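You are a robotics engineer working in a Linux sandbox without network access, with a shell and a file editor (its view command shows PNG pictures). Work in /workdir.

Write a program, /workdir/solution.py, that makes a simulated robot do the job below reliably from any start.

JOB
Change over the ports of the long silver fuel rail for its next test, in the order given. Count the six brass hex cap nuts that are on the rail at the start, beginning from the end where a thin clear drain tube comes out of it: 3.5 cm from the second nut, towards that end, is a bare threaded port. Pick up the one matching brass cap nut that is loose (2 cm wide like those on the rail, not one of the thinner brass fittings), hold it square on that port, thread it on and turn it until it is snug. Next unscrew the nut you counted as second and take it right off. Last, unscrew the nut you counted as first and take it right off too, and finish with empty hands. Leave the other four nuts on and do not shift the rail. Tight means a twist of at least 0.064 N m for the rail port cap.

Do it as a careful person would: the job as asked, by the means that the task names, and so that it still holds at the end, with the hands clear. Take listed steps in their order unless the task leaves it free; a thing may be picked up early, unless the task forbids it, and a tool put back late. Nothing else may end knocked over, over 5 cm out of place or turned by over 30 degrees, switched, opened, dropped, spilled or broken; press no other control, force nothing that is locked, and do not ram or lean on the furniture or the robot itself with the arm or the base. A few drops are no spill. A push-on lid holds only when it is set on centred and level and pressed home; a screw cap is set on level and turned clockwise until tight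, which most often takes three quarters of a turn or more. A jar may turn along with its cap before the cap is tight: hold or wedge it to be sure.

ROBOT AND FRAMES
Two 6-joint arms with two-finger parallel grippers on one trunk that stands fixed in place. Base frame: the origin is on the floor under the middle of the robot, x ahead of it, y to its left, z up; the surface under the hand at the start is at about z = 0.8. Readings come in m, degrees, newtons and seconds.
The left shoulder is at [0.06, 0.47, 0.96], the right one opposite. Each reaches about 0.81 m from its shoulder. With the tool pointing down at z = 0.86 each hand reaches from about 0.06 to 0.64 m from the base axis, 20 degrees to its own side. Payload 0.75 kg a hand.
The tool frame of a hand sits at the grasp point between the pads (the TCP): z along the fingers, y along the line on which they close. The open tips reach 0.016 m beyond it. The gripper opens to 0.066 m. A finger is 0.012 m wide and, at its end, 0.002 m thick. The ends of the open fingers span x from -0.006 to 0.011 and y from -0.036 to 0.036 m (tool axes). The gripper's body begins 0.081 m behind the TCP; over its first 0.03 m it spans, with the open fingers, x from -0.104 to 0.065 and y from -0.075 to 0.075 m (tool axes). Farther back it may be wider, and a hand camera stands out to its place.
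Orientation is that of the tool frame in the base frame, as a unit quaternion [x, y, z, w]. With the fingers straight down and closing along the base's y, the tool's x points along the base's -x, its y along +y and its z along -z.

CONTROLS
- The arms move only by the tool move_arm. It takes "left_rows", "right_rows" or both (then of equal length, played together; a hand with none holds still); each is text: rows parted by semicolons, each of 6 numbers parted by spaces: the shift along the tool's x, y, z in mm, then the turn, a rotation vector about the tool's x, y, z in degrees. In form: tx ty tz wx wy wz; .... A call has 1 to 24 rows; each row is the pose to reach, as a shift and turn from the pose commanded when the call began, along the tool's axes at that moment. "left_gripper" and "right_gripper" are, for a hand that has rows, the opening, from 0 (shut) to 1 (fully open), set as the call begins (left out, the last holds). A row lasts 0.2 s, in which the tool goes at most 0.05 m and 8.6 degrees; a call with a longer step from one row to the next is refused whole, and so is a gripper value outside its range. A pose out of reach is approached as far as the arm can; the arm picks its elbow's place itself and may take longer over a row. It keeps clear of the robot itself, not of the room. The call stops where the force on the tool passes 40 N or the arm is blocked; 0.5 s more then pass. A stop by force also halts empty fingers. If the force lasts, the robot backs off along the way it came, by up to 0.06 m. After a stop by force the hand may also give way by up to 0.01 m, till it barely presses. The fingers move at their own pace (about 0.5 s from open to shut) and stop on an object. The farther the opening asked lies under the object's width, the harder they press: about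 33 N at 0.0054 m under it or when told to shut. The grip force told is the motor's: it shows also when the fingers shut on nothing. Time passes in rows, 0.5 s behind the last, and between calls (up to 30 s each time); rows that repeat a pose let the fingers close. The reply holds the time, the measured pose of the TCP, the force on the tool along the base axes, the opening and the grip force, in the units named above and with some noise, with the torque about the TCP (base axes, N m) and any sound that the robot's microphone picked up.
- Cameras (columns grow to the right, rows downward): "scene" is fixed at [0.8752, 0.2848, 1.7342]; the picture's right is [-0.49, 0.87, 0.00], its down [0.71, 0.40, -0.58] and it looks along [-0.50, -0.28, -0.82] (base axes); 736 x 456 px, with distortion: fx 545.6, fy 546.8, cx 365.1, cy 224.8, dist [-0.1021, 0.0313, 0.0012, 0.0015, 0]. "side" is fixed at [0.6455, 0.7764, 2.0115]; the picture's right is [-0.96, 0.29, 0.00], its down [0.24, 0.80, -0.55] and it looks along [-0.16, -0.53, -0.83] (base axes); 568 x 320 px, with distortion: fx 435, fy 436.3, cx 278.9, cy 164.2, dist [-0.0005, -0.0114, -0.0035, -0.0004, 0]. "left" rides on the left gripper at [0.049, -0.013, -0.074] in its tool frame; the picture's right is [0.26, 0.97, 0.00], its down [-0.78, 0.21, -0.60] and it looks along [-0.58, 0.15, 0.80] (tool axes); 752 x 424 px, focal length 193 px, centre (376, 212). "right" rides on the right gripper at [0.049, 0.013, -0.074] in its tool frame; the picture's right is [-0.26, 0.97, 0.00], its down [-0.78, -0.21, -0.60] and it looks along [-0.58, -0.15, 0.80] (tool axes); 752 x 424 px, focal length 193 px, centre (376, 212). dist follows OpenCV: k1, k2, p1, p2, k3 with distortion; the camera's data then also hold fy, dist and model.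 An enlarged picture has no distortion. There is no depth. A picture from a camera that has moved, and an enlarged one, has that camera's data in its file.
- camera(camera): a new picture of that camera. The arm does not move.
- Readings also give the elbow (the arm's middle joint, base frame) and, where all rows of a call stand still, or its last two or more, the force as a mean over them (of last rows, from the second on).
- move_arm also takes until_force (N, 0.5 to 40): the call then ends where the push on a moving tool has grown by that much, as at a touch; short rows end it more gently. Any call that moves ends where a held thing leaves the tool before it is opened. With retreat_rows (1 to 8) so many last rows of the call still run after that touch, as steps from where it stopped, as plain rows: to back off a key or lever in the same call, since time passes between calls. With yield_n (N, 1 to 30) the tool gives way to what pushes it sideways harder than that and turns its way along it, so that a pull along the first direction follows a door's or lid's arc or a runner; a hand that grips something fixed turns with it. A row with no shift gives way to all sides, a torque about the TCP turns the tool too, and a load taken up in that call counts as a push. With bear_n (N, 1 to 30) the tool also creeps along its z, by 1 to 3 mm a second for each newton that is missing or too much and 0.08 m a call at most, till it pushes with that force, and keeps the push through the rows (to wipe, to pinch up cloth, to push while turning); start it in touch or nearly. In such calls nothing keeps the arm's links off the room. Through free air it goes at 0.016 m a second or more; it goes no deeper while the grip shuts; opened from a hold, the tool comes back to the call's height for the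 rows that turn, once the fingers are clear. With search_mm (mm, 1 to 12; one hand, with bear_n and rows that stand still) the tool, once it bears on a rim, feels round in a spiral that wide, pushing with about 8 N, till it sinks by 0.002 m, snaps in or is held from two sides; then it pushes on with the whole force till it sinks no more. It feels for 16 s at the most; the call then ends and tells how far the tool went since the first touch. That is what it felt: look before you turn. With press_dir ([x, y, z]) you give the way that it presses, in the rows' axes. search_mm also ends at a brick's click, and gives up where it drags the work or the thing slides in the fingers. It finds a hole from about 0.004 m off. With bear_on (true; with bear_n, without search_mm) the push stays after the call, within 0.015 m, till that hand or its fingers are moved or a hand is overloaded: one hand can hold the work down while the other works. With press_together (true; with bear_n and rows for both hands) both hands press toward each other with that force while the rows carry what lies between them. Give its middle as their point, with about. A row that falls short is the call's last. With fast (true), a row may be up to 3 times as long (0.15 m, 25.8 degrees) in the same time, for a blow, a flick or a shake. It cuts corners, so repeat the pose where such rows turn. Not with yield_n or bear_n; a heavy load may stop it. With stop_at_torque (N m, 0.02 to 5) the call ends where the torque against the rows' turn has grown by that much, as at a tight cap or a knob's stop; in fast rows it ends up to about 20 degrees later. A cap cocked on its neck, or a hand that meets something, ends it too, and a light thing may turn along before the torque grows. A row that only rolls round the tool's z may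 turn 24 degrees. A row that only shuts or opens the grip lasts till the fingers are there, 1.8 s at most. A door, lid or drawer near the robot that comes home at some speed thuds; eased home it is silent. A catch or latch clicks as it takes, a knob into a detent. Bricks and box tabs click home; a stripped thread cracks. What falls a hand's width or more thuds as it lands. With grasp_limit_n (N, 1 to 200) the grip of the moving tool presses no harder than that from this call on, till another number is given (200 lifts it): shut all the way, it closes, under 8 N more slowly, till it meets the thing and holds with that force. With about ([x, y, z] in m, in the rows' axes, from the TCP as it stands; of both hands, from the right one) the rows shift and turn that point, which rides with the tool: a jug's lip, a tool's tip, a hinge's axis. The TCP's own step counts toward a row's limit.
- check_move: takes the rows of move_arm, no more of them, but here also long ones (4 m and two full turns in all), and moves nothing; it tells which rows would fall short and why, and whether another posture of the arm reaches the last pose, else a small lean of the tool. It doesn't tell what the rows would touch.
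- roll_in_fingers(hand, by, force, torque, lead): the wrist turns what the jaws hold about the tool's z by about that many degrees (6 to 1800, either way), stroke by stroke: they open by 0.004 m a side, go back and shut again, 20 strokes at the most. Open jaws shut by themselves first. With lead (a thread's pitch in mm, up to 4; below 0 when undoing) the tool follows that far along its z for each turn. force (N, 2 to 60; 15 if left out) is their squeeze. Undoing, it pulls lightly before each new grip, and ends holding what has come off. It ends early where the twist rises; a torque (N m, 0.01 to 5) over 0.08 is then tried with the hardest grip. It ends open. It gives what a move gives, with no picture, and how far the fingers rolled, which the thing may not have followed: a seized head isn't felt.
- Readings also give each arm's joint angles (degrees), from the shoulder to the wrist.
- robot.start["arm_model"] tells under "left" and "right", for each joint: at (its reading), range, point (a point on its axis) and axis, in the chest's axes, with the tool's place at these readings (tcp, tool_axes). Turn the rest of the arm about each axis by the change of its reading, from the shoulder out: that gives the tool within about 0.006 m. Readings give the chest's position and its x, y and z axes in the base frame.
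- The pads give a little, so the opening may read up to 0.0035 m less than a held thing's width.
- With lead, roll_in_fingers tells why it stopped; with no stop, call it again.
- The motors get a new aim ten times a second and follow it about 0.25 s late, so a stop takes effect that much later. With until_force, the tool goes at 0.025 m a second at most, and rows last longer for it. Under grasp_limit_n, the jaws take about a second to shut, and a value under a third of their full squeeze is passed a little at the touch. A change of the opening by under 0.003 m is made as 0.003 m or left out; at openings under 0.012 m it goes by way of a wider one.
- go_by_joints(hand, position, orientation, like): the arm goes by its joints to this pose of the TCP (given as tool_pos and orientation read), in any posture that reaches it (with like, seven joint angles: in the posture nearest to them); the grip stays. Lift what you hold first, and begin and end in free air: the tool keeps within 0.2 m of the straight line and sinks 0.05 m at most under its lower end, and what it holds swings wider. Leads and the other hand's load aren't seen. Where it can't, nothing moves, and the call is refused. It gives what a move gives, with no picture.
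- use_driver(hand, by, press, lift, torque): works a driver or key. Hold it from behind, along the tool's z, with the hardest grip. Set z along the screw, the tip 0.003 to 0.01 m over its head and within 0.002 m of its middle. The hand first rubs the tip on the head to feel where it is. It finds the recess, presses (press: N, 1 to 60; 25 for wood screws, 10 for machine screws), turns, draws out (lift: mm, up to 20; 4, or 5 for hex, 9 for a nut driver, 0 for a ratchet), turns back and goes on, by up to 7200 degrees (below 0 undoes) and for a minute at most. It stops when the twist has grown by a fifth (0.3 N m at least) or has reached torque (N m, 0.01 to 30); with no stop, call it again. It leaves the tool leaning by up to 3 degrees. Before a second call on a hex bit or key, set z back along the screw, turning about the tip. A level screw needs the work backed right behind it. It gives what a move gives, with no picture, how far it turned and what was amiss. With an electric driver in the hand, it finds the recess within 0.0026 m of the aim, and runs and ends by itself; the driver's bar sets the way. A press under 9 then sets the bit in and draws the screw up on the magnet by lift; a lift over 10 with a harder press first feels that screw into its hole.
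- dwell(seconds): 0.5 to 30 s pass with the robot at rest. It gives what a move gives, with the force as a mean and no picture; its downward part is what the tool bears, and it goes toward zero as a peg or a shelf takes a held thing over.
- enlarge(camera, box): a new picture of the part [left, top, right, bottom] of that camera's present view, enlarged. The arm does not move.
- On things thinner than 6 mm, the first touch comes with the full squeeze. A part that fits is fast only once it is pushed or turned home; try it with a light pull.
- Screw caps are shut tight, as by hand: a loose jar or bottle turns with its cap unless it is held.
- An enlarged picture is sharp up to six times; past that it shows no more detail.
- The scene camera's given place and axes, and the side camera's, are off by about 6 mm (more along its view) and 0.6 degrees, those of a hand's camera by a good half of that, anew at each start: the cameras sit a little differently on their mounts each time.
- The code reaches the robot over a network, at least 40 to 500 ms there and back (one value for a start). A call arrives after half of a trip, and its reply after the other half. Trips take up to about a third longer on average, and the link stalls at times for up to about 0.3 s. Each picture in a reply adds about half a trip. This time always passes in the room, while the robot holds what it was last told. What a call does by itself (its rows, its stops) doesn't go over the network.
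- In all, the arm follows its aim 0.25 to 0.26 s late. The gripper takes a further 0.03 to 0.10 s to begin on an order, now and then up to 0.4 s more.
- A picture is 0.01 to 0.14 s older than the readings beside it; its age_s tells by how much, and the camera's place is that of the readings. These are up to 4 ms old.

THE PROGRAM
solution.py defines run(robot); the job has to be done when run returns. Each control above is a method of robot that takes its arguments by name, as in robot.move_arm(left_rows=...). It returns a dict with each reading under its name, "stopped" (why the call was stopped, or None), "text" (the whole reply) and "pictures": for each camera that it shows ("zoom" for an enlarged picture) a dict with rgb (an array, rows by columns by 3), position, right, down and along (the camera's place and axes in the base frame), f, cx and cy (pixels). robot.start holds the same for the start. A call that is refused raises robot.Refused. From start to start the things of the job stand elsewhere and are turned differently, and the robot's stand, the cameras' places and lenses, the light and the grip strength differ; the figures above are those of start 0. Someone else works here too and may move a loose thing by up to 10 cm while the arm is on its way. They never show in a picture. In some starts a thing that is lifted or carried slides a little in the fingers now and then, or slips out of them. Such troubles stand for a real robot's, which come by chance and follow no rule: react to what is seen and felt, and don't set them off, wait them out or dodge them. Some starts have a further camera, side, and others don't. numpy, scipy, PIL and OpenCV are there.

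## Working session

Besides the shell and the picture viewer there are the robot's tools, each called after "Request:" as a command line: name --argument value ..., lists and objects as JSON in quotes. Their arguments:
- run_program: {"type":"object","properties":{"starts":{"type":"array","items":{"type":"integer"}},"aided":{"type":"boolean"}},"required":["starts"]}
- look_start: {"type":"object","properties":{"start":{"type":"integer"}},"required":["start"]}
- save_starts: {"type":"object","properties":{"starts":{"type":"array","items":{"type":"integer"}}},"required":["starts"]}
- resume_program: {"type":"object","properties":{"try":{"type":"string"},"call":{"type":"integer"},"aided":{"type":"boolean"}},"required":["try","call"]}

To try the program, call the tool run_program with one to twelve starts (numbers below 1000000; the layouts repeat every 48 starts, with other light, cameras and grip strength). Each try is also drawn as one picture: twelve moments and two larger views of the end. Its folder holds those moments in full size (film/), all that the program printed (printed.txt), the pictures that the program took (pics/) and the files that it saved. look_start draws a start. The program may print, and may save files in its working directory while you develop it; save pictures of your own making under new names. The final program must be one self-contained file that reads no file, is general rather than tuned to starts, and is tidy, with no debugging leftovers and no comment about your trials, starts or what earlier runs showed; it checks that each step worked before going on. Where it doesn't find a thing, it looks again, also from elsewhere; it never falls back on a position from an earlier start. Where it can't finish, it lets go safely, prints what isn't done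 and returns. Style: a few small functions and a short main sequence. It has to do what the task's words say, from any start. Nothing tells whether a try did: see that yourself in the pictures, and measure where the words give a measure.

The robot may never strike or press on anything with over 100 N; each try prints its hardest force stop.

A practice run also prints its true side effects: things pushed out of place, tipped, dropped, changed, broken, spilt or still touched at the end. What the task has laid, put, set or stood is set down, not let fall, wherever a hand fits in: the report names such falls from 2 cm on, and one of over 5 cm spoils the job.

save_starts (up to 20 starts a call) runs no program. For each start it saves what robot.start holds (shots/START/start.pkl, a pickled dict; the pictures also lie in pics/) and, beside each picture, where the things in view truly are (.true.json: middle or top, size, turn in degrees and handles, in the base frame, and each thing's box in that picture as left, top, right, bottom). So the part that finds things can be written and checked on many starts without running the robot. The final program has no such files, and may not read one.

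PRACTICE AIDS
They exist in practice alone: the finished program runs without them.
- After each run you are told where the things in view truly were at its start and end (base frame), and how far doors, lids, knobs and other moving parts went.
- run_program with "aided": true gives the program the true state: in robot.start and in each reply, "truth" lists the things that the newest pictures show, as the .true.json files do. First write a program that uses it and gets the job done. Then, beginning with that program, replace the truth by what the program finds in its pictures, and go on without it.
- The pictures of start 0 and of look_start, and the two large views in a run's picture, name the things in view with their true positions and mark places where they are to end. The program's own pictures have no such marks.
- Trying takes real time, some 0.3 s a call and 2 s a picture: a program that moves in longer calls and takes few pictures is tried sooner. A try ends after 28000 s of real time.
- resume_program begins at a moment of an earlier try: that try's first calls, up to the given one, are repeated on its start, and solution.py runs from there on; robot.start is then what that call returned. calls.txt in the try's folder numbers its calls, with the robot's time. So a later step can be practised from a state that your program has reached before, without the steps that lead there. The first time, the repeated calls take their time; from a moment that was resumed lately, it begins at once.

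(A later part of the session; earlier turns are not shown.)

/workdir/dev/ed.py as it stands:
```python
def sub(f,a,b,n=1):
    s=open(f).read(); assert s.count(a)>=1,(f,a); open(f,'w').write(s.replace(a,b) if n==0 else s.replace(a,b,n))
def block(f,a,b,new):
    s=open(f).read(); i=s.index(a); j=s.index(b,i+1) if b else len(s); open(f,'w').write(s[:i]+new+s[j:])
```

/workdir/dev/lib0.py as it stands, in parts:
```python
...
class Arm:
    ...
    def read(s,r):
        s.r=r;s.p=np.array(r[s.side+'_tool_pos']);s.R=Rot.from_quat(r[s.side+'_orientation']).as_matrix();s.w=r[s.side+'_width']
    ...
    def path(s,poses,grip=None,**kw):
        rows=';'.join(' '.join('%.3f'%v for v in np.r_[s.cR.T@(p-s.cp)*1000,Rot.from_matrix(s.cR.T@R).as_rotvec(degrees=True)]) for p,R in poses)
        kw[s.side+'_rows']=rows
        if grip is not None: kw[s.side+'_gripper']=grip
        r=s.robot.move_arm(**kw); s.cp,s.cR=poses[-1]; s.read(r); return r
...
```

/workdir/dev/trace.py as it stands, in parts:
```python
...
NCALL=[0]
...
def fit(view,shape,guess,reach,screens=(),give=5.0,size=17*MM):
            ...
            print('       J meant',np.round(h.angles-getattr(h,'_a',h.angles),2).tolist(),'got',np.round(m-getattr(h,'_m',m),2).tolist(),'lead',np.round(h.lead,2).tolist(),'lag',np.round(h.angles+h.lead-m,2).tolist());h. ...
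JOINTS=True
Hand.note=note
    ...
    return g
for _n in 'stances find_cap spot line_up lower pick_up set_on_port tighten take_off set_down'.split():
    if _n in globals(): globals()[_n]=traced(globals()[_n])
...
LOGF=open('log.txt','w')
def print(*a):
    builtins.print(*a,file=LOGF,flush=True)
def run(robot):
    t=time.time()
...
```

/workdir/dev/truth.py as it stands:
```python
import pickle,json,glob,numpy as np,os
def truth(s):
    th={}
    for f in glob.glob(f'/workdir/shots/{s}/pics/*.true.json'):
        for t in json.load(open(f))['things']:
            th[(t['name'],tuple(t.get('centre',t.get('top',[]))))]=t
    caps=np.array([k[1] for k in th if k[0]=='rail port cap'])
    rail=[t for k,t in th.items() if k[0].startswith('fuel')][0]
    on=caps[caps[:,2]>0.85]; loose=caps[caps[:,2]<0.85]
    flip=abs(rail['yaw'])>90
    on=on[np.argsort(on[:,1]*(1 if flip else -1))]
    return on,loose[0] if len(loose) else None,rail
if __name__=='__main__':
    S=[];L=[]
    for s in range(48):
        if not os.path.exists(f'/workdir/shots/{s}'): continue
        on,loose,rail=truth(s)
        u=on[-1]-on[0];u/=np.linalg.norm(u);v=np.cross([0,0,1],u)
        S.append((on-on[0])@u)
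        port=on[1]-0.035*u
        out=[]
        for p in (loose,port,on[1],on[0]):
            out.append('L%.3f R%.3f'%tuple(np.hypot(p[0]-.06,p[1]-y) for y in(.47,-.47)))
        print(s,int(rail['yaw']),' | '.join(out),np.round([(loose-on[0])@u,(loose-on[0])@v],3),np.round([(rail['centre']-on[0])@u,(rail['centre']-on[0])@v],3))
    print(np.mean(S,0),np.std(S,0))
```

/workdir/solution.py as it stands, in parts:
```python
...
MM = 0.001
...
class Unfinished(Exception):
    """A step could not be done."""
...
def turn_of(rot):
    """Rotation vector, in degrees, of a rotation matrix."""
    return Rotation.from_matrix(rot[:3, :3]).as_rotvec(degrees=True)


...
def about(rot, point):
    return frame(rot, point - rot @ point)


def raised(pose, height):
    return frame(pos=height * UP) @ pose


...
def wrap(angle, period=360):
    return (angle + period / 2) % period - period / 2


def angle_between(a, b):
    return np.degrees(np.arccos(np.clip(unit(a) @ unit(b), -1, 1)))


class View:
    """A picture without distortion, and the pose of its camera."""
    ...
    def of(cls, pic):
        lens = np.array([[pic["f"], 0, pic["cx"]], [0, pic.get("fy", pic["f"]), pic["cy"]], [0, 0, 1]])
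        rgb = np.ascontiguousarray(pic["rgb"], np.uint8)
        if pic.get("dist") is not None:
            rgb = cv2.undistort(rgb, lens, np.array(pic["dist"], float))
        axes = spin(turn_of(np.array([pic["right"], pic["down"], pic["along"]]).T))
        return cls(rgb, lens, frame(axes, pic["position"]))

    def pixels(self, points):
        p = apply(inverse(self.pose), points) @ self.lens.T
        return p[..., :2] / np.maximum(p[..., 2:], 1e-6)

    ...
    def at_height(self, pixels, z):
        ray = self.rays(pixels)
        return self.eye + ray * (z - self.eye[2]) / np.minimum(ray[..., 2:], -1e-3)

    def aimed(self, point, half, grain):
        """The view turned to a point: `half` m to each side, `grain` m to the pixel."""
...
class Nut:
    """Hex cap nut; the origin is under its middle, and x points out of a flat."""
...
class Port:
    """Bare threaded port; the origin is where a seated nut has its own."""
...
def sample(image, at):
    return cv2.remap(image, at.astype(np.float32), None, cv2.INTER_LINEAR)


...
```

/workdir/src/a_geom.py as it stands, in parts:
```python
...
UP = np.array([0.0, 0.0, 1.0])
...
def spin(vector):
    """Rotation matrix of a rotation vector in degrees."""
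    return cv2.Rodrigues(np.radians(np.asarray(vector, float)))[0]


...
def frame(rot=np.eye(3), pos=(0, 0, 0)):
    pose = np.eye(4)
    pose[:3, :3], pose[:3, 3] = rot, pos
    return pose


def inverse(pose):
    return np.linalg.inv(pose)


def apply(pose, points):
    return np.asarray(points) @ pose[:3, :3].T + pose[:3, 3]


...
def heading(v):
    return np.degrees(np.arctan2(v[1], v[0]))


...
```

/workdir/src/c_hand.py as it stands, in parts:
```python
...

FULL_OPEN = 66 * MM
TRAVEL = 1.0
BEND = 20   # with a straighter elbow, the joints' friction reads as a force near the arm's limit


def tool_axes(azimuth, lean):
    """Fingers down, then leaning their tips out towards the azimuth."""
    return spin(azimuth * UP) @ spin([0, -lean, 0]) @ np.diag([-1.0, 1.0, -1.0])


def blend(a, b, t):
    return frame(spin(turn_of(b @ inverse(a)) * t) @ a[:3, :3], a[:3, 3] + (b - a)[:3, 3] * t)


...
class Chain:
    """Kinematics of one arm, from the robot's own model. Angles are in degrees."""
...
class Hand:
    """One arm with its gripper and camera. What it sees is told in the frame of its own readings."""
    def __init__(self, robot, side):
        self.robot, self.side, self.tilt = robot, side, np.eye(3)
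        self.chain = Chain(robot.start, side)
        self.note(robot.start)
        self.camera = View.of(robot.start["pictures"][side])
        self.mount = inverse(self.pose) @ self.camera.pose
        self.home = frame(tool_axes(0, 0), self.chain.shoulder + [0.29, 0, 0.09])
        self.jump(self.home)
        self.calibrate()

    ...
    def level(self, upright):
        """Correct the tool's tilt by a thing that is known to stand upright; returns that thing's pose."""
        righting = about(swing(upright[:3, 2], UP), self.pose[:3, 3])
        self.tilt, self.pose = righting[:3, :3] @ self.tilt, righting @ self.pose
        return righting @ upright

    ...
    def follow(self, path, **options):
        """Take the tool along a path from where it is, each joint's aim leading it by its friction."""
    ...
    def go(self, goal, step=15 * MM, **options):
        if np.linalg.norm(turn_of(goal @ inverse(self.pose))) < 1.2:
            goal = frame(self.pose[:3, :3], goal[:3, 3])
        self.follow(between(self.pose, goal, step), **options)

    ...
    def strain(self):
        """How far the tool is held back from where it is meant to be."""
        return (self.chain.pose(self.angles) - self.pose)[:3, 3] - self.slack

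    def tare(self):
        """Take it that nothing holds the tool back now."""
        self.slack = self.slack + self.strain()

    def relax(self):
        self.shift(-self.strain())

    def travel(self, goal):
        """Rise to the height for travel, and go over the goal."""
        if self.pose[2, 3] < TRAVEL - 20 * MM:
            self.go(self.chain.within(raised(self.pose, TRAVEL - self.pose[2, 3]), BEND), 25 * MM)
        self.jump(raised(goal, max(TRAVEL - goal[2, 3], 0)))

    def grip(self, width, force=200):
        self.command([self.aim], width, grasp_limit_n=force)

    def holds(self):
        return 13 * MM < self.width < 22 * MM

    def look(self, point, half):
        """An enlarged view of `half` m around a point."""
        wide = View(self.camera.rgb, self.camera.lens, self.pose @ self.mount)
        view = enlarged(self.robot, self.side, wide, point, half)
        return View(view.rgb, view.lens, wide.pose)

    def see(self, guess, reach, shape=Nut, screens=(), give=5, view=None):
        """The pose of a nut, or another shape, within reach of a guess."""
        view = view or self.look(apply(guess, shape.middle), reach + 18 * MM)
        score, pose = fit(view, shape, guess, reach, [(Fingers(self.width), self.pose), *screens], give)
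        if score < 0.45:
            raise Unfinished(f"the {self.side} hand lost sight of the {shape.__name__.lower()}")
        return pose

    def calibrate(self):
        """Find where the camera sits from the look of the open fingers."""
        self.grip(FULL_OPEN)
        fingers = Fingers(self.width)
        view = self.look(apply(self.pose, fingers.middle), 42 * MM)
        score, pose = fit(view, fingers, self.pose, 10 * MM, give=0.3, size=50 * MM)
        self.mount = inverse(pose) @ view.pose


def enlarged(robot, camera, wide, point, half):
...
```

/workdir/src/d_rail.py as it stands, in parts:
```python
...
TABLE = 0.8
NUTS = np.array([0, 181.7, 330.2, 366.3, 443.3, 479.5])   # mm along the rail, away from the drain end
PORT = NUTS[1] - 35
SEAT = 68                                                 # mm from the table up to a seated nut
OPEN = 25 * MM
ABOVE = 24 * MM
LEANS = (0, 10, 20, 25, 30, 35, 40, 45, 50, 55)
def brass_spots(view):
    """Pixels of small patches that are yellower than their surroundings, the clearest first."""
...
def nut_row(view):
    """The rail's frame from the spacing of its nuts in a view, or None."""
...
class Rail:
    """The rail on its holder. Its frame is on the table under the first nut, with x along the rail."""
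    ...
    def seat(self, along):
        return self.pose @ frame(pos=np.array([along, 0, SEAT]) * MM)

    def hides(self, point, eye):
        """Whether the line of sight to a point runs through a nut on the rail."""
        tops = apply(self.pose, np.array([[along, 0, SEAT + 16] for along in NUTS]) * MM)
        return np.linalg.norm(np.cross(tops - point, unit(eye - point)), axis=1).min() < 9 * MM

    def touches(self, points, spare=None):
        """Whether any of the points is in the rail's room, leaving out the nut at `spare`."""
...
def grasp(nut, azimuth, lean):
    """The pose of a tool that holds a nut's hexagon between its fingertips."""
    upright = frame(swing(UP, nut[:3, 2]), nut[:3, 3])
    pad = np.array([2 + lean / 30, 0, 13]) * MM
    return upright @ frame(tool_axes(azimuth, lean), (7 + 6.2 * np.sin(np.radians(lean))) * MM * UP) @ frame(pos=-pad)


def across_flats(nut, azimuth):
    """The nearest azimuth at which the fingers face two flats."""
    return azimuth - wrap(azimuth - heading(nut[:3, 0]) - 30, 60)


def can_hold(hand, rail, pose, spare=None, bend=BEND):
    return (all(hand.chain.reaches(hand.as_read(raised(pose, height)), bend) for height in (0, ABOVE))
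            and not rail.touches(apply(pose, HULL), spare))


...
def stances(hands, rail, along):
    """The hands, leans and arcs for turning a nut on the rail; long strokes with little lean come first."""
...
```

View /workdir/dev/m.png

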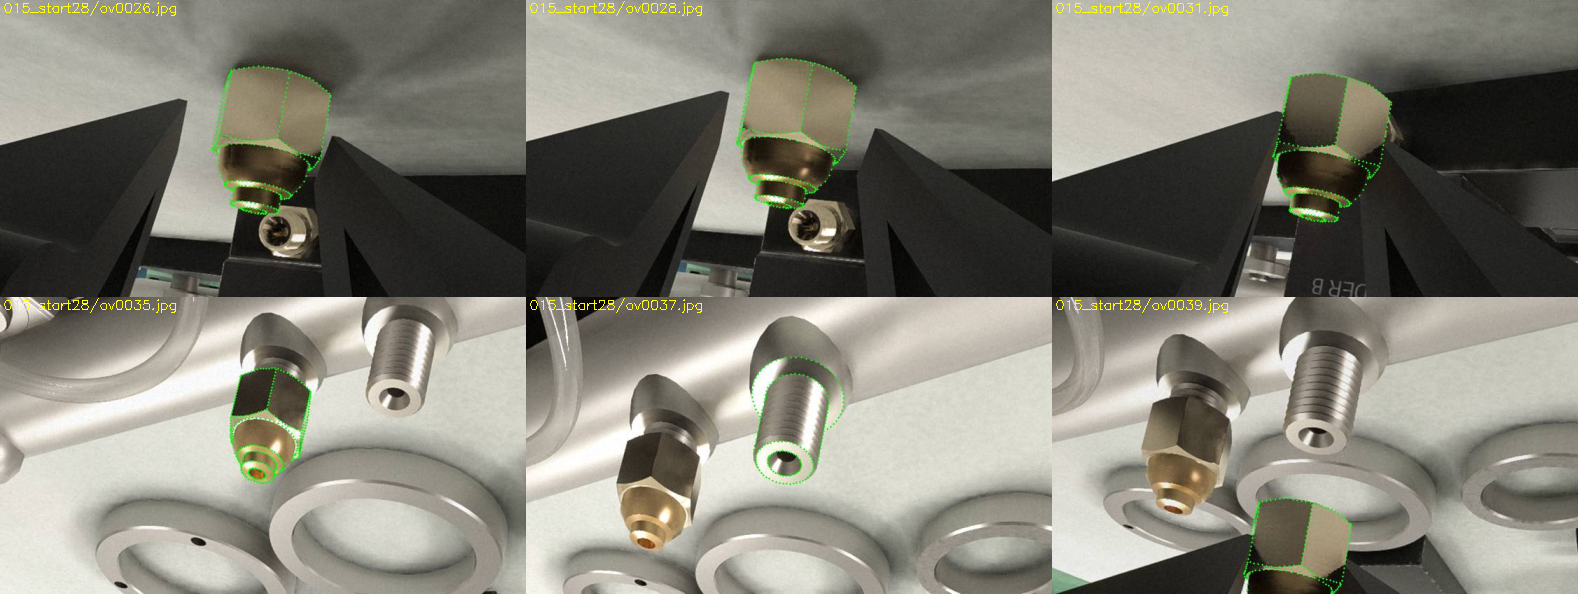

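View /workdir/runs/015_start15/film.png

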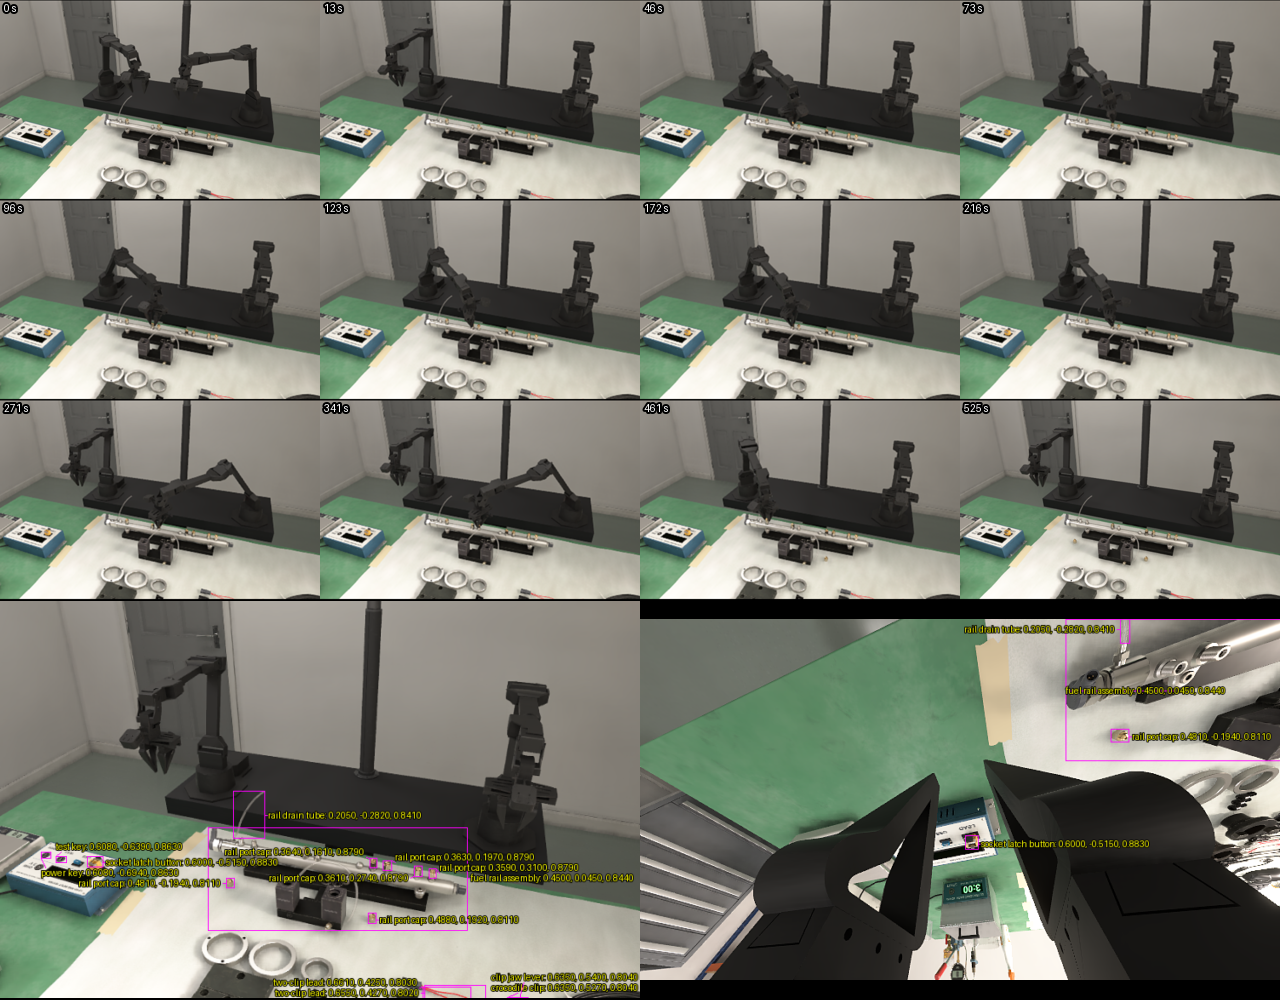

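```bash
cd /workdir; grep -v '  J ' runs/015_start15/log.txt > /tmp/l.txt; grep -n -B9 -A3 'TURN 748' /tmp/l.txt | cut -c1-170; echo ...; grep -A44 'TURN 578' /tmp/l.txt | cut -c1-170; ls -l --time-style=full-iso runs/015_start*/ov0003.jpg runs/015_start*/log.txt
```

```text
271->> line_up [109.882, 10.0]
272- 195   fit Nut 0.73 [374.3 -26.3 863.5] tilt [0.6 0.5] yaw 20.0 d [-0.  -0.1 -0.4] tool [ 2.4  1.2 19.6] ax [-9.7  0.4]
273- 196 r t213 [372.4 -25.3 884.3] az -250 strain [2.2 0.2 2.2] F [16.0, 20.4, -1.8] Tz -0.01 w 25.5 0.1  
274- 197   fit Nut 0.69 [374.4 -26.3 862.8] tilt [0.9 0.9] yaw 20.7 d [ 0.1 -0.1 -0.8] tool [ 5.1 -2.  21. ] ax [-9.9  0.1]
275- 198 r t214 [374.2 -27.1 885.8] az -250 strain [2.7 1.3 0.4] F [-9.1, -12.1, 0.4] Tz 0.03 w 25.5 0.0  
276- 199   fit Nut 0.74 [374.1 -26.5 863.7] tilt [0.8 0.7] yaw 20.8 d [-0.2 -0.2  1. ] tool [ 3.1 -0.5 21.9] ax [-9.8  0. ]
277- 200 r t216 [374.6 -26.4 885.6] az -250 strain [-0.4 -0.7  0.2] F [1.8, 3.3, 7.7] Tz -0.01 w 16.3 18.5  
278- 201 r t218 [374.5 -24.2 885.4] az 90 strain [ 0.3 -2.2 -2.3] F [11.5, 18.1, 1.8] Tz 0.22 w 17.7 21.1  
279- 202   fit Nut 0.71 [374.2 -26.1 863.8] tilt [0.7 0.2] yaw 13.1 d [-0.  -2.   0.3] tool [ 5.5 -0.  21. ] ax [-9.7  0.1]
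280:TURN 748 12.4
281- 203 r t219 [374.6 -24.1 885.7] az 89 strain [-0.1 -0.1 -0.3] F [-12.7, -17.7, 2.1] Tz 0.19 w 17.7 20.8  
282- 204 r t221 [375.5 -22.6 884.4] az 89 strain [-1.  -1.6  1. ] F [-13.0, -18.9, -1.8] Tz 0.0 w 24.8 0.1  
283- 205 r t222 [375.4 -23.  918. ] az 89 strain [-0.9 -1.2  2.4] F [0.4, 0.2, -8.4] Tz 0.02 w 24.8 0.0  
...
TURN 578
 262 l t321 [368.1   9.8 891.1] az 10 strain [-0.1  0.2 -0. ] F [-14.1, 26.1, -0.6] Tz -0.09 w 16.3 25.7  
>> Wrench.take_hold [1.0, 28.0]
 263 l t323 [368.    9.8 891.1] az 10 strain [-0.   0.2 -0. ] F [0.9, 0.3, 0.2] Tz 0.02 w 25.2 0.0  
 264 l t327 [368.9  10.5 890.5] az -110 strain [-0.5  1.1  0.1] F [-15.4, 19.6, -2.7] Tz 0.04 w 25.2 0.1  
>> line_up [-110.501, 10.0]
 265   fit Nut 0.77 [368.3  11.1 870. ] tilt [-0.4 -0.4] yaw -19.3 d [-0.2 -0.4  0.7] tool [ 3.8 -0.9 20.2] ax [-10.3   0.2]
 266 l t329 [368.2  10.8 890.5] az -111 strain [ 0.7 -0.3  0. ] F [-16.6, 21.4, 0.2] Tz 0.1 w 16.3 24.9  
 267 l t334 [367.9   9.9 891.6] az 10 strain [ 0.5 -1.  -0.6] F [-13.3, 23.7, 0.4] Tz -0.07 w 16.3 24.7  
 268   fit Nut 0.71 [367.5  10.  871. ] tilt [ 0.2 -0.4] yaw -20.4 d [-0.3  0.2 -0. ] tool [ 4.1  0.2 20.2] ax [-10.6  -0.6]
TURN 697
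 269 l t336 [367.8   9.9 891.6] az 10 strain [ 0.1  0.  -0. ] F [13.3, -23.5, -1.3] Tz 0.04 w 16.3 25.3  
>> Wrench.take_hold [1.0, 28.0]
 270 l t337 [367.7   9.8 891.6] az 10 strain [ 0.2  0.1 -0. ] F [13.0, -23.5, -0.3] Tz 0.06 w 25.2 0.0  
 271 l t341 [367.9  11.7 891.1] az -110 strain [ 0.5 -0.7  0.2] F [-15.3, 19.6, -2.4] Tz 0.03 w 25.2 0.1  
>> line_up [-110.377, 10.0]
 272   fit Nut 0.77 [368.3  11.1 870.7] tilt [-0.2 -0.5] yaw -19.7 d [0.  0.  0.8] tool [ 3.   0.5 20.1] ax [-10.2   0.3]
 273 l t343 [368.6  11.7 891. ] az -110 strain [-0.7  0.   0.1] F [-11.1, 13.7, 0.0] Tz 0.04 w 16.0 25.5  
 274 l t348 [366.3  10.1 892.9] az 10 strain [-0.7  0.3 -1.4] F [-10.4, 21.3, -0.6] Tz -0.1 w 16.0 25.6  
 275   fit Nut 0.71 [367.1  10.2 872.6] tilt [-0.8  0. ] yaw -19.9 d [-0.2  0.2 -0.1] tool [ 3.   0.1 20.1] ax [-9.9 -0.1]
TURN 817
 276 l t350 [366.3   9.7 898. ] az 10 strain [-0.7  0.7 -0.5] F [-0.4, 5.2, -9.6] Tz -0.11 w 16.0 25.3  
 277 l t351 [366.3   9.8 898.4] az 10 strain [-0.7  1.  -0. ] F [12.4, -20.6, -1.7] Tz 0.0 w 16.0 25.6  
 278   fit Nut 0.70 [366.9   9.9 878.1] tilt [-0.3 -0.1] yaw -20.2 d [-0. -0. -0.] tool [ 3.   0.  20.1] ax [-10.  -0.]
 279 l t353 [364.7  11.4 920. ] az 10 strain [ 0.9 -0.2  2.9] F [-0.8, 1.1, -8.4] Tz -0.06 w 16.0 25.6  
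>> set_down [10.0]
 280   fit Nut 0.70 [365.2  11.6 899.7] tilt [ 0.1 -0.3] yaw -19.9 d [-0. -0. -0.] tool [ 3.   0.1 20.1] ax [-10.  -0.]
 282 l t355 [356.4  26.  993.1] az 10 strain [0.5 0.1 2.2] F [0.0, 0.3, -9.2] Tz -0.05 w 16.0 25.6  
 283 l t358 [486.  189.9 977. ] az -68 strain [-129.1 -163.8   18.3] F [16.3, -8.9, -0.5] Tz 0.07 w 16.0 25.8  
 284 l t360 [486.6 192.2 849.2] az -68 strain [-1.9 -0.8 -2.9] F [2.7, -2.3, 6.2] Tz -0.08 w 16.0 25.7  
 285   fit Nut 0.68 [486.9 191.7 828.8] tilt [-0.4  0.1] yaw 22.7 d [ 0.  0. -0.] tool [ 3.   0.1 20.1] ax [-10.   -0.2]
>> lower [0.02]
 286 l t362 [484.2 190.2 834.1] az -68 strain [-1.4  0.3 -3.7] F [2.8, -1.7, 5.0] Tz -0.12 w 16.0 25.5  
 287 l t363 [483.9 191.6 830.2] az -69 strain [ 0.8 -0.2  0.9] F [2.3, -2.5, 5.3] Tz -0.08 w 16.0 25.7  
 288 l t364 [485.4 191.2 826. ] az -68 strain [ 0.1 -0.1  2.1] F [-15.6, 8.9, 2.3] Tz 0.03 w 16.0 25.5  
 289 l t365 [483.8 189.7 824.1] az -68 strain [1.  1.6 1. ] F [4.5, -1.7, 6.5] Tz -0.02 w 16.0 26.1  
 290 l t366 [485.4 192.8 821.4] az -68 strain [0.4 0.2 0.7] F [3.6, -2.4, 6.0] Tz -0.05 w 16.0 25.6  
 291 l t367 [485.4 192.7 820.6] az -68 strain [-0.3 -1.2 -1.5] F [-2.8, 3.6, 9.1] Tz -0.01 w 16.0 25.2  
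 292 l t368 [485.8 192.2 820.5] az -68 strain [-1.4 -2.  -4.4] F [-1.2, 4.4, 13.7] Tz -0.02 w 16.0 25.5  
 293 l t369 [486.4 191.9 820.2] az -68 strain [-3.1 -2.6 -7.1] F [2.3, 2.9, 17.9] Tz -0.04 w 16.0 25.3  
LOWER True
 294 l t370 [487.8 192.  821.8] az -69 strain [-1.4 -0.1 -1.6] F [-3.8, 2.6, -6.3] Tz 0.02 w 16.0 25.6  
 295 l t371 [488.1 192.  822.2] az -68 strain [-1.7 -0.1 -2. ] F [-1.6, -0.2, -4.5] Tz -0.02 w 30.3 0.0  
 296 l t373 [486.2 194.3 850.2] az -68 strain [ 0.2 -2.4  5. ] F [-1.3, 1.0, -9.9] Tz 0.04 w 30.3 0.2  
 297   fit Nut 0.79 [488.  192.3 800.4] tilt [-0.1 -0.5] yaw 22.1 d [1.  0.9 0.5] tool [ 5.8  0.7 49.5] ax [-10.  -0.]
-rw-r--r-- 1 agent agent 90458 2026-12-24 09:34:37.130942528 +0000 runs/015_start15/log.txt
-rw-r--r-- 1 agent agent 31010 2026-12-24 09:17:45.949850520 +0000 runs/015_start15/ov0003.jpg
-rw-r--r-- 1 agent agent  7090 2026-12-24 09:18:32.622985843 +0000 runs/015_start28/log.txt
-rw-r--r-- 1 agent agent 27838 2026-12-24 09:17:38.814988260 +0000 runs/015_start28/ov0003.jpg
```

```bash
cd /workdir; cat > dev/t4.py <<'EOF'
import sys,pickle,time,glob;sys.path.insert(0,'dev')
for f in sorted(glob.glob('src/[a-d]_*.py')): exec(open(f).read())
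from truth import truth
class H:
    def __init__(s,start,side): s.side=side;s.chain=Chain(start,side)
    def as_read(s,p): return p
rng=np.random.default_rng(0)
def plan(st,rail,cap):
    for hand,lean,arc in st:
        out=across_flats(cap,heading(cap[:3,3]-hand.chain.shoulder))
        sides=[a for a in (out,out-60,out+60) if can_hold(hand,rail,grasp(cap,a,lean))]
        if sides: return hand.side[0],lean,int(np.ptp(arc))
for s in map(int,sys.argv[1:]):
    start=pickle.load(open(f'shots/{s}/start.pkl','rb'));on,loose,_=truth(s)
    rail=Rail(frame(spin(heading(on[-1]-on[0])*UP),np.r_[on[0][:2],.8]))
    hs=[H(start,k) for k in('left','right')]
    st=sorted(stances(hs,rail,PORT),key=lambda s:s[1]-min(np.ptp(s[2]),50))
    cap=frame(spin(-90*UP),loose-.011*UP)
    bad=[];n=0
    while n<30:
        d=np.r_[rng.uniform(-.1,.1,2),0]
        if np.linalg.norm(d)>.1 or d[0]<-.03: continue
        c=frame(spin(rng.uniform(0,60)*UP),cap[:3,3]+d)
        if rail.touches(c[:3,3]+np.array([[x,y,.01] for x in(-.02,0,.02) for y in (-.02,0,.02)])): continue
        n+=1
        if not plan(st,rail,c): bad.append((np.round(apply(inverse(rail.pose),c[:3,3])[:2]*1000).astype(int).tolist(),plan([(h,l,(0,0)) for l in LEANS for h in hs],rail,c)))
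    print(s,np.round(apply(inverse(rail.pose),cap[:3,3])[:2]*1000),plan(st,rail,cap),len(bad),bad[:3],flush=True)
EOF
(python3 dev/t4.py $(seq 0 17) > /tmp/a.txt &  python3 dev/t4.py $(seq 18 35) > /tmp/b.txt; wait); cat /tmp/a.txt /tmp/b.txt
```

```text
0 [ 317. -242.] ('l', 25, 60) 6 [([374, -166], ('r', 0, 0)), ([371, -186], ('r', 0, 0)), ([367, -159], ('r', 10, 0))]
1 [108.  76.] ('l', 10, 102) 0 []
2 [15. 71.] ('l', 10, 132) 0 []
3 [170.  96.] ('r', 10, 132) 0 []
4 [124.  89.] ('l', 20, 108) 0 []
5 [  1. 100.] ('l', 10, 132) 0 []
6 [103.  99.] ('r', 30, 66) 0 []
7 [73. 74.] ('l', 0, 132) 0 []
8 [ 332. -259.] ('l', 30, 48) 17 [([413, -252], ('r', 0, 0)), ([379, -266], ('r', 0, 0)), ([391, -193], ('r', 0, 0))]
9 [125. 116.] ('l', 10, 108) 0 []
10 [ 269. -252.] ('l', 45, 54) 0 []
11 [129.  94.] ('l', 0, 132) 0 []
12 [131.  79.] ('l', 20, 108) 0 []
13 [74. 82.] ('l', 20, 120) 1 [([-15, 45], None)]
14 [ 357. -239.] ('l', 30, 60) 15 [([415, -250], ('r', 0, 0)), ([364, -193], ('r', 0, 0)), ([376, -154], ('r', 0, 0))]
15 [171.  69.] ('r', 0, 132) 0 []
16 [ 271. -255.] ('r', 20, 78) 0 []
17 [ 277. -246.] None 9 [([318, -234], ('r', 0, 0)), ([367, -262], ('r', 0, 0)), ([360, -214], ('r', 0, 0))]
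18 [104.  87.] ('r', 25, 47) 0 []
19 [ 309. -250.] None 10 [([360, -187], ('r', 0, 0)), ([389, -231], ('r', 0, 0)), ([399, -228], ('r', 0, 0))]
20 [37. 72.] ('l', 10, 132) 0 []
21 [152.  86.] ('r', 25, 54) 0 []
22 [130.  95.] ('l', 20, 96) 0 []
23 [148. 103.] ('l', 20, 54) 0 []
24 [159.  85.] ('r', 20, 96) 0 []
25 [121.  91.] ('l', 25, 78) 0 []
26 [67. 74.] ('l', 0, 132) 0 []
27 [ 206. -237.] ('l', 35, 48) 0 []
28 [ 250. -231.] None 8 [([239, -243], ('r', 0, 0)), ([336, -244], ('r', 0, 0)), ([293, -239], ('r', 0, 0))]
29 [ 300. -247.] ('l', 20, 48) 2 [([347, -168], ('r', 10, 0)), ([352, -211], ('r', 0, 0))]
30 [211. 101.] ('r', 30, 66) 0 []
31 [129. 108.] ('l', 0, 132) 0 []
32 [ 82. 103.] ('l', 10, 120) 0 []
33 [120.  92.] ('l', 10, 132) 0 []
34 [ 273. -249.] ('l', 25, 72) 1 [([345, -197], ('r', 0, 0))]
35 [62. 63.] ('l', 10, 132) 0 []
```

```bash
cd /workdir; python3 - <<'EOF'
import sys;sys.path.insert(0,'dev')
from ed import *
f='src/c_hand.py'
sub(f,'''def blend(''','''def azimuth_of(tool):
    return heading(tool[:3, 1]) - 90


def blend(''')
sub(f,"self.robot, self.side, self.tilt = robot, side, np.eye(3)","self.robot, self.side, self.tilt = robot, side, np.eye(3)\n        self.held = None   # the pose, in the tool's frame, of a loose nut in the fingers")
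sub(f,'''    def holds(self):''','''    def let_go(self):
        """Open the fingers and draw them up off the nut."""
        self.grip(OPEN)
        self.held = None
        self.shift(35 * MM * UP)

    def standing(self, place, azimuth):
        """The tool's pose at which the held nut stands upright on a place."""
        tool = inverse(self.held)
        return frame(spin((azimuth - azimuth_of(tool)) * UP), place) @ tool

    def holds(self):''')
sub(f,'''    def calibrate(self):''','''    def see_held(self, view=None):
        """Look at the nut in the fingers, and note how it sits there now."""
        if not self.holds():
            self.held = None
            raise Unfinished("the nut slipped out of the fingers")
        view = view or self.look(apply(self.pose @ self.held, Nut.middle), 28 * MM)
        for tilt in (0, 12, -12, 24, -24):
            with suppress(Unfinished):
                nut = self.see(self.pose @ about(spin([0, tilt, 0]), PAD) @ self.held, 8 * MM, view=view)
                self.held = inverse(self.pose) @ nut
                return nut
        raise Unfinished("the nut is not to be seen in the fingers")

    def calibrate(self):''')
sub(f,"FULL_OPEN = 66 * MM\n","FULL_OPEN = 66 * MM\nOPEN = 25 * MM\nPAD = np.array([2, 0, 13]) * MM\n")
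sub('src/d_rail.py',"OPEN = 25 * MM\n","")
sub('src/d_rail.py',"pad = np.array([2 + lean / 30, 0, 13]) * MM","pad = PAD + [lean / 30 * MM, 0, 0]")
EOF
cat > src/e_find.py <<'EOF'
# ---------------------------------------------------------------- finding things

def clear_for(hand, hands):
    """Send every other hand home."""
    for other in hands:
        if other is not hand and np.linalg.norm((other.pose - other.home)[:3, 3]) > 0.05:
            other.travel(other.home)


def picture(robot, camera):
    return View.of(robot.camera(camera=camera)["pictures"][camera])


def overviews(hands):
    """Fresh views of the bench: from the fixed cameras, then from the hands held out over it."""
    robot = hands[0].robot
    clear_for(None, hands)
    for camera in ("scene", "side"):
        if camera in robot.start["pictures"]:
            yield camera, picture(robot, camera)
    for (ahead, aside, lean), hand in product([(0.3, 0.08, 0), (0.42, 0.15, 15), (0.45, 0.4, 10)], hands):
        clear_for(hand, hands)
        hand.grip(FULL_OPEN)
        hand.travel(frame(tool_axes(0, lean), [ahead, np.copysign(aside, hand.home[1, 3]), TRAVEL + 0.04]))
        yield hand.side, picture(robot, hand.side)


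def find_rail(hands):
    for _, view in overviews(hands):
        pose = nut_row(view)
        if pose is not None:
            return Rail(pose)
    raise Unfinished("the rail was not found")


def registered(view, rail):
    """The shift that brings a view's rail onto the known one."""
    seen = nut_row(view)
    return frame() if seen is None else frame(pos=(rail.seat(PORT) - Rail(seen).seat(PORT))[:3, 3])


def find_cap(hands, rail):
    """The pose of the cap nut that stands loose on the table."""
    port = rail.seat(PORT)[:3, 3]
    for camera, view in overviews(hands):
        shift = registered(view, rail)
        spots = view.at_height(brass_spots(view), TABLE + 14 * MM)
        spots = [p for p in spots if np.linalg.norm(p - port) < 0.5 and not rail.hides(apply(shift, p), view.eye)]
        for place in sorted(spots, key=lambda p: np.linalg.norm(p - port))[:8]:
            zoom = enlarged(hands[0].robot, camera, view, place, 30 * MM)
            score, nut = fit(zoom, Nut, frame(pos=[*place[:2], TABLE]), 12 * MM, give=1)
            if score > 0.5:
                middle = view.at_height(view.pixels(apply(nut, Nut.middle)), TABLE + Nut.middle[2])
                return shift @ frame(spin(heading(nut[:3, 0]) * UP), middle - Nut.middle)
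    raise Unfinished("the loose cap nut was not found")


def hover(hand, nut, azimuth, lean):
    """Go high over a nut, to where the camera sees it past the fingers."""
    pose = grasp(nut, azimuth, max(lean, 15)) @ frame(pos=[-25 * MM, 0, 0])
    hand.travel(pose @ frame(pos=(TRAVEL - pose[2, 3]) / pose[2, 2] * UP))


def spot(hand, guess):
    """From high above, find the standing nut nearest to a guess."""
    middle = apply(guess, Nut.middle)
    view = hand.look(middle, 65 * MM).aimed(middle, 65 * MM, 2 * MM)
    offsets = view.at_height(brass_spots(view), middle[2]) - middle
    for offset in sorted(offsets, key=np.linalg.norm)[:3]:
        with suppress(Unfinished):
            return hand.level(hand.see(frame(pos=offset) @ guess, 14 * MM))
    raise Unfinished(f"the {hand.side} hand does not see the nut")


def sight_rail(hand, rail, along):
    """Move the rail's frame to where this hand sees one of its nuts. The port and the second nut
    lie close together, so each is told from the other by the side on which it has a neighbour."""
    nut = spot(hand, rail.seat(along))
    if along == NUTS[0]:
        return rail.move(along, nut)
    twin = PORT + NUTS[1] - along
    for (seen, other), shape in product([(along, twin), (twin, along)], (Nut, Port)):
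        with suppress(Unfinished):
            hand.see(frame(pos=(nut - rail.seat(seen))[:3, 3]) @ rail.seat(other), 9 * MM, shape)
            return rail.move(seen, nut)
    raise Unfinished("the port and the second nut were not told apart")


def free_places(robot, rail, near):
    """Places of bare mat, the roomy and near ones first."""
    view = picture(robot, "scene")
    view = View(view.rgb, view.lens, registered(view, rail) @ view.pose)
    grain, steps = 3 * MM, np.arange(-130, 131)
    grid = np.dstack([*np.meshgrid(steps, steps), 0 * np.outer(steps, steps)]) * grain + [*near[:2], TABLE]
    light = cv2.GaussianBlur(np.log(sample(view.rgb, view.pixels(grid)).min(2) + np.float32(10)), (0, 0), 1)
    bare = (light > np.percentile(light, 85) - 0.45) & (cv2.morphologyEx(light, cv2.MORPH_GRADIENT, None) < 0.1)
    room = cv2.distanceTransform(np.pad(bare, 1).astype(np.uint8), cv2.DIST_L2, 5)[1:-1:5, 1:-1:5] * grain
    places, room = grid[::5, ::5][room > 30 * MM], room[room > 30 * MM]
    return places[np.argsort(np.linalg.norm(places - near, axis=1) - 6 * np.minimum(room, 55 * MM))]


EOF
cat > src/f_job.py <<'EOF'
# ---------------------------------------------------------------- carrying a nut

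def line_up(hand, nut, azimuth, lean, height=0.0):
    """By sight, bring the open fingers round a nut, or that high above it. Returns the nut's pose."""
    for slack in np.linspace(1, 2.5, 8):
        nut = hand.see(nut, 7 * MM)
        goal = raised(grasp(nut, azimuth, lean), height)
        miss = (goal - hand.pose)[:3, 3] @ spin(azimuth * UP) / MM
        askew = np.linalg.norm(turn_of(goal @ inverse(hand.pose)))
        if np.all(np.abs(np.r_[miss, askew]) < slack * np.array([1.5, 1.3, 1.8, 1.8])):
            return nut
        hand.go(goal)
    raise Unfinished("the fingers could not be lined up with the nut")


def way_in(hand, rail, nut, lean):
    """An azimuth from which a hand can take a nut off the table by its flats, or None."""
    out = across_flats(nut, heading(nut[:3, 3] - hand.chain.shoulder))
    return next((a for a in (out, out - 60, out + 60) if can_hold(hand, rail, grasp(nut, a, lean))), None)


def pick_up(hand, nut, azimuth, lean):
    hand.grip(OPEN)
    hover(hand, nut, azimuth, lean)
    nut = spot(hand, nut)
    azimuth = across_flats(nut, azimuth)
    hand.go(raised(grasp(nut, azimuth, lean), 80 * MM))
    nut = hand.level(hand.see(nut, 12 * MM))
    for height in (ABOVE, 0):
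        azimuth = across_flats(nut, azimuth)
        hand.go(raised(grasp(nut, azimuth, lean), height), 8 * MM)
        nut = line_up(hand, nut, azimuth, lean, height)
    hand.grip(0, 30)
    hand.held = inverse(hand.pose) @ nut
    hand.shift(30 * MM * UP)
    hand.see_held()


def lower(hand, goal):
    """Let a held nut down towards a goal, and on until the table bears it."""
    hand.go(raised(goal, 12 * MM), 8 * MM)
    hand.tare()
    for _ in range(16):
        hand.shift(-3 * MM * UP, 2 * MM)
        if hand.strain()[2] < -6 * MM:
            break
    hand.shift(-hand.strain() - 2 * MM * UP)


def set_down(hand, rail, near):
    """Stand the held nut on bare mat, as near to a point as may be."""
    goals = (hand.standing(place, heading(place - hand.chain.shoulder) + aside)
             for place, aside in product(free_places(hand.robot, rail, near), (0, 35, -35)))
    goal = next((goal for goal in goals if can_hold(hand, rail, goal)), None)
    if goal is None:
        raise Unfinished("there is no free place for the nut")
    place = (goal @ hand.held)[:3, 3]
    hand.travel(goal)
    hand.go(raised(goal, 30 * MM))
    hand.see_held()
    lower(hand, hand.standing(place, azimuth_of(goal)))
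    nut = hand.pose @ hand.held
    hand.let_go()
    return hand.see(nut, 10 * MM)


def fetch_cap(hands, rail):
    """Take the loose cap with a hand and lean that also suit the port; where none can, move the cap
    over to such a hand first. Returns the stance for the port."""
    suited = sorted(stances(hands, rail, PORT), key=lambda s: s[1] - min(np.ptp(s[2]), 50))
    others = list(product(hands, (25, 10, 0, 40), [None]))
    cap = find_cap(hands, rail)
    for _ in range(3):
        for hand, lean, arc in suited + others:
            azimuth = way_in(hand, rail, cap, lean)
            if azimuth is not None:
                clear_for(hand, hands)
                pick_up(hand, cap, azimuth, lean)
                if arc:
                    return hand, lean, arc
                cap = set_down(hand, rail, (cap + suited[0][0].home)[:3, 3] / 2)
                break
    raise Unfinished("no hand can bring the cap nut to the port")


def ease_on(hand, port, azimuth):
    """By sight and light touch, work the held cap down over the port. Returns the port's pose."""
    touches = 0
    for _ in range(40):
        view = hand.look((apply(port, Port.middle) + apply(hand.pose @ hand.held, Nut.middle)) / 2, 34 * MM)
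        cap = hand.see_held(view)
        port = hand.see(port, 4 * MM, Port, [(Nut, cap)], 0.3, view)
        *miss, height = (cap - port)[:3, 3] / MM
        print('### SEAT', np.r_[miss, height], np.degrees(cap[:2, 2]), np.degrees(port[:2, 2]), hand.strain() / MM)
        if height < 4.5 and np.hypot(*miss) < 2:
            return port
        if angle_between(cap[:3, 2], UP) > 4:
            hand.shift(max(16 - height, 0) * MM * UP)
            hand.go(hand.standing(port[:3, 3] + 18 * MM * UP, azimuth))
        elif height > 10.5:
            hand.tare()
            hand.shift(-np.r_[miss, np.clip(height - (8.5 if np.hypot(*miss) < 0.8 else 11.5), 0, 3)] * MM)
        elif height > 8.5:
            touches += 1
            stray = spin(137 * touches * UP)[0, :2] * min(0.06 * touches, 0.8)
            hand.shift(np.r_[stray - miss, -2.5 - hand.strain()[2] / MM] * MM)
        else:
            hand.shift(-np.r_[miss, 4 + hand.strain()[2] / MM] * MM)
    raise Unfinished("the cap nut did not go onto the port")


def place_cap(hands, rail):
    hand, lean, arc = fetch_cap(hands, rail)
    azimuth = np.mean(arc)
    hover(hand, rail.seat(NUTS[1]), azimuth, lean)
    hand.see_held()
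    sight_rail(hand, rail, NUTS[1])
    port = rail.seat(PORT)
    hand.go(hand.standing(port[:3, 3] + 45 * MM * UP, azimuth))
    port = hand.level(hand.see(port, 12 * MM, Port, [(Nut, hand.pose @ hand.held)], 3))
    hand.go(hand.standing(port[:3, 3] + 21 * MM * UP, azimuth), 8 * MM)
    port = ease_on(hand, port, azimuth)
    hand.let_go()
    if np.linalg.norm((hand.see(port, 9 * MM) - port)[:3, 3]) > 8 * MM:
        raise Unfinished("the cap nut did not stay on the port")


# ---------------------------------------------------------------- turning a nut

class Wrench:
    """A hand that swings about the axis of a nut on the rail. A leaning hand's readings stray along
    the swing, so it first goes over the arc and notes where the nut appears from each side."""

    def __init__(self, hands, rail, along):
        hand, lean, arc = stances(hands, rail, along)[0]
        clear_for(hand, hands)
        hand.grip(OPEN)
        hover(hand, rail.seat(along), np.mean(arc), lean)
        sight_rail(hand, rail, along)
        self.hand, self.lean, self.arc = stances([hand], rail, along)[0]
        self.marks, self.track = np.linspace(*self.arc, 2 + int(np.ptp(self.arc) * min(self.lean, 30) / 1200)), []
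        hand.go(raised(grasp(rail.seat(along), np.mean(self.arc), self.lean), ABOVE + 10 * MM))
        self.nut = hand.level(hand.see(rail.seat(along), 12 * MM))
        for mark in self.marks:
            hand.follow([raised(grasp(self.nut, a, self.lean), ABOVE) for a in self.sweep(mark)])
            self.nut = hand.see(self.nut, 12 * MM)
            self.track.append(self.nut)
        line_up(hand, self.nut, self.arc[1], self.lean, ABOVE)
        hand.go(self.pose_at(self.arc[1]), 8 * MM)

    def azimuth(self):
        return np.mean(self.arc) + wrap(azimuth_of(self.hand.pose) - np.mean(self.arc))

    def sweep(self, azimuth):
        return np.linspace(self.azimuth(), azimuth, int(abs(azimuth - self.azimuth()) / 7) + 2)[1:]

    def nut_at(self, azimuth):
        k = min(np.interp(azimuth, self.marks, range(len(self.marks))), len(self.marks) - 1.001)
        return blend(*self.track[int(k):int(k) + 2], k % 1)

    def pose_at(self, azimuth):
        return grasp(self.nut_at(azimuth), azimuth, self.lean)

    def take_hold(self, way, force):
        """Open, swing back against the way of turning, and grip two flats."""
        back = self.arc[way < 0]
        start = across_flats(self.nut, back + 28 * way)
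        if np.ptp(self.arc) - abs(start - back) < 20:
            start = back
        self.hand.grip(OPEN)
        self.hand.follow([self.pose_at(a) for a in self.sweep(start)])
        guess = frame(self.nut[:3, :3], self.nut_at(start)[:3, 3])
        self.nut = line_up(self.hand, guess, start, self.lean)
        self.track = frame(pos=(self.nut - guess)[:3, 3]) @ self.track
        self.hand.tare()
        self.hand.grip(0, force)
        if not self.hand.holds():
            raise Unfinished("the fingers missed the nut")

    def turn(self, by, push=0.0):
        """Swing the gripping hand by up to that many degrees; returns how far it and the nut went."""
        hand, start, before = self.hand, self.azimuth(), self.hand.pose
        held = inverse(self.pose_at(start)) @ frame(pos=-hand.strain() - push * UP) @ before
        hand.follow([self.pose_at(a) @ held for a in self.sweep(np.clip(start + by, *self.arc))])
        if np.linalg.norm(hand.strain() + push * UP / 2) > 2 * MM:
            hand.relax()
        guess = hand.pose @ inverse(before) @ self.nut
        self.nut = hand.see(guess, 5 * MM)
        swung = turn_of(hand.pose @ inverse(before))[2]
        return swung, swung + wrap(turn_of(self.nut @ inverse(guess))[2], 60)

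    def lift_off(self):
        """Pull lightly at the gripped nut, and lift it clear if it comes along."""
        hand, seated = self.hand, self.hand.pose
        held = inverse(seated) @ self.nut
        hand.shift(7 * MM * UP, 3 * MM)
        if (hand.see(hand.pose @ held, 7 * MM) - self.nut)[2, 3] < 3 * MM:
            hand.relax()
            return False
        hand.held = held
        hand.go(raised(seated, 30 * MM), 4 * MM)
        return True


def tighten(hands, rail):
    """Turn the cap clockwise until it stays behind the fingers, which takes about 0.2 N m."""
    wrench, total = Wrench(hands, rail, PORT), 0
    while total < 1500:
        wrench.take_hold(-1, 20)
        lag = 0
        while wrench.azimuth() > wrench.arc[0] + 5 and lag < 8:
            swung, turned = wrench.turn(-max(600 - total, 21), 3 * MM)
            total, lag = total - swung, lag + turned - swung
            print('TURN', round(total), round(lag, 1))
        if lag >= 8:
            return wrench.hand.let_go()
    raise Unfinished("the cap nut did not come tight")


def take_off(hands, rail, along):
    """Turn a nut anticlockwise until it can be lifted off its port."""
    wrench, total = Wrench(hands, rail, along), 0
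    while total < 1500:
        wrench.take_hold(1, 28)
        total += wrench.turn(180)[1]
        print('TURN', round(total))
        if total > 700 and wrench.lift_off():
            return
    raise Unfinished("the nut did not come off")


# ---------------------------------------------------------------- the job

def empty_hands(hands, rail):
    """Set down a loose nut that a hand carries, and let go of one that is on the rail."""
    for hand in hands:
        if hand.held is not None and hand.holds():
            set_down(hand, rail, hand.pose[:3, 3])
        elif hand.width < OPEN - 2 * MM:
            hand.let_go()


def persist(step, hands, rail, *more):
    """Do a step, beginning it anew with empty hands a few times if it fails."""
    for left in reversed(range(4)):
        try:
            empty_hands(hands, rail)
            return step(hands, rail, *more)
        except (Unfinished, hands[0].robot.Refused) as trouble:
            print(f"{step.__name__}: {trouble}")
            if not left:
                raise


def run(robot):
    steps = [("set the loose cap nut on the bare port", place_cap), ("tighten it", tighten),
             ("take off the second nut", take_off, NUTS[1]), ("take off the first nut", take_off, NUTS[0]),
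             ("empty the hands", empty_hands)]
    hands = [Hand(robot, side) for side in ("left", "right")]
    try:
        rail = find_rail(hands)
        for _, step, *more in list(steps):
            persist(step, hands, rail, *more)
            del steps[0]
    except (Unfinished, robot.Refused) as trouble:
        print(f"Not done: {', '.join(step[0] for step in steps)} ({trouble}).")
    clear_for(None, hands)
EOF
python3 - <<'EOF'
import sys;sys.path.insert(0,'/workdir/dev')
from ed import *
f='/workdir/dev/trace.py'
sub(f,"'stances find_cap spot line_up lower pick_up set_on_port tighten take_off set_down'","'stances find_cap spot sight_rail line_up lower pick_up place_cap ease_on tighten take_off set_down'")
sub(f,"JOINTS=True","JOINTS=False")
sub(f,"    builtins.print(*a,file=LOGF,flush=True)","    builtins.print(*a,file=LOGF,flush=True)\n    if len(a)==1: builtins.print(NCALL[0],*a)")
EOF
cat > dev/build.sh <<'EOF'
cd /workdir; cat src/[a-f]_*.py $1 dev/trace.py > solution.py;  python3 -c "import ast;ast.parse(open('solution.py').read())"; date
EOF
sh dev/build.sh
```

```text
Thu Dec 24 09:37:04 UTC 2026
```

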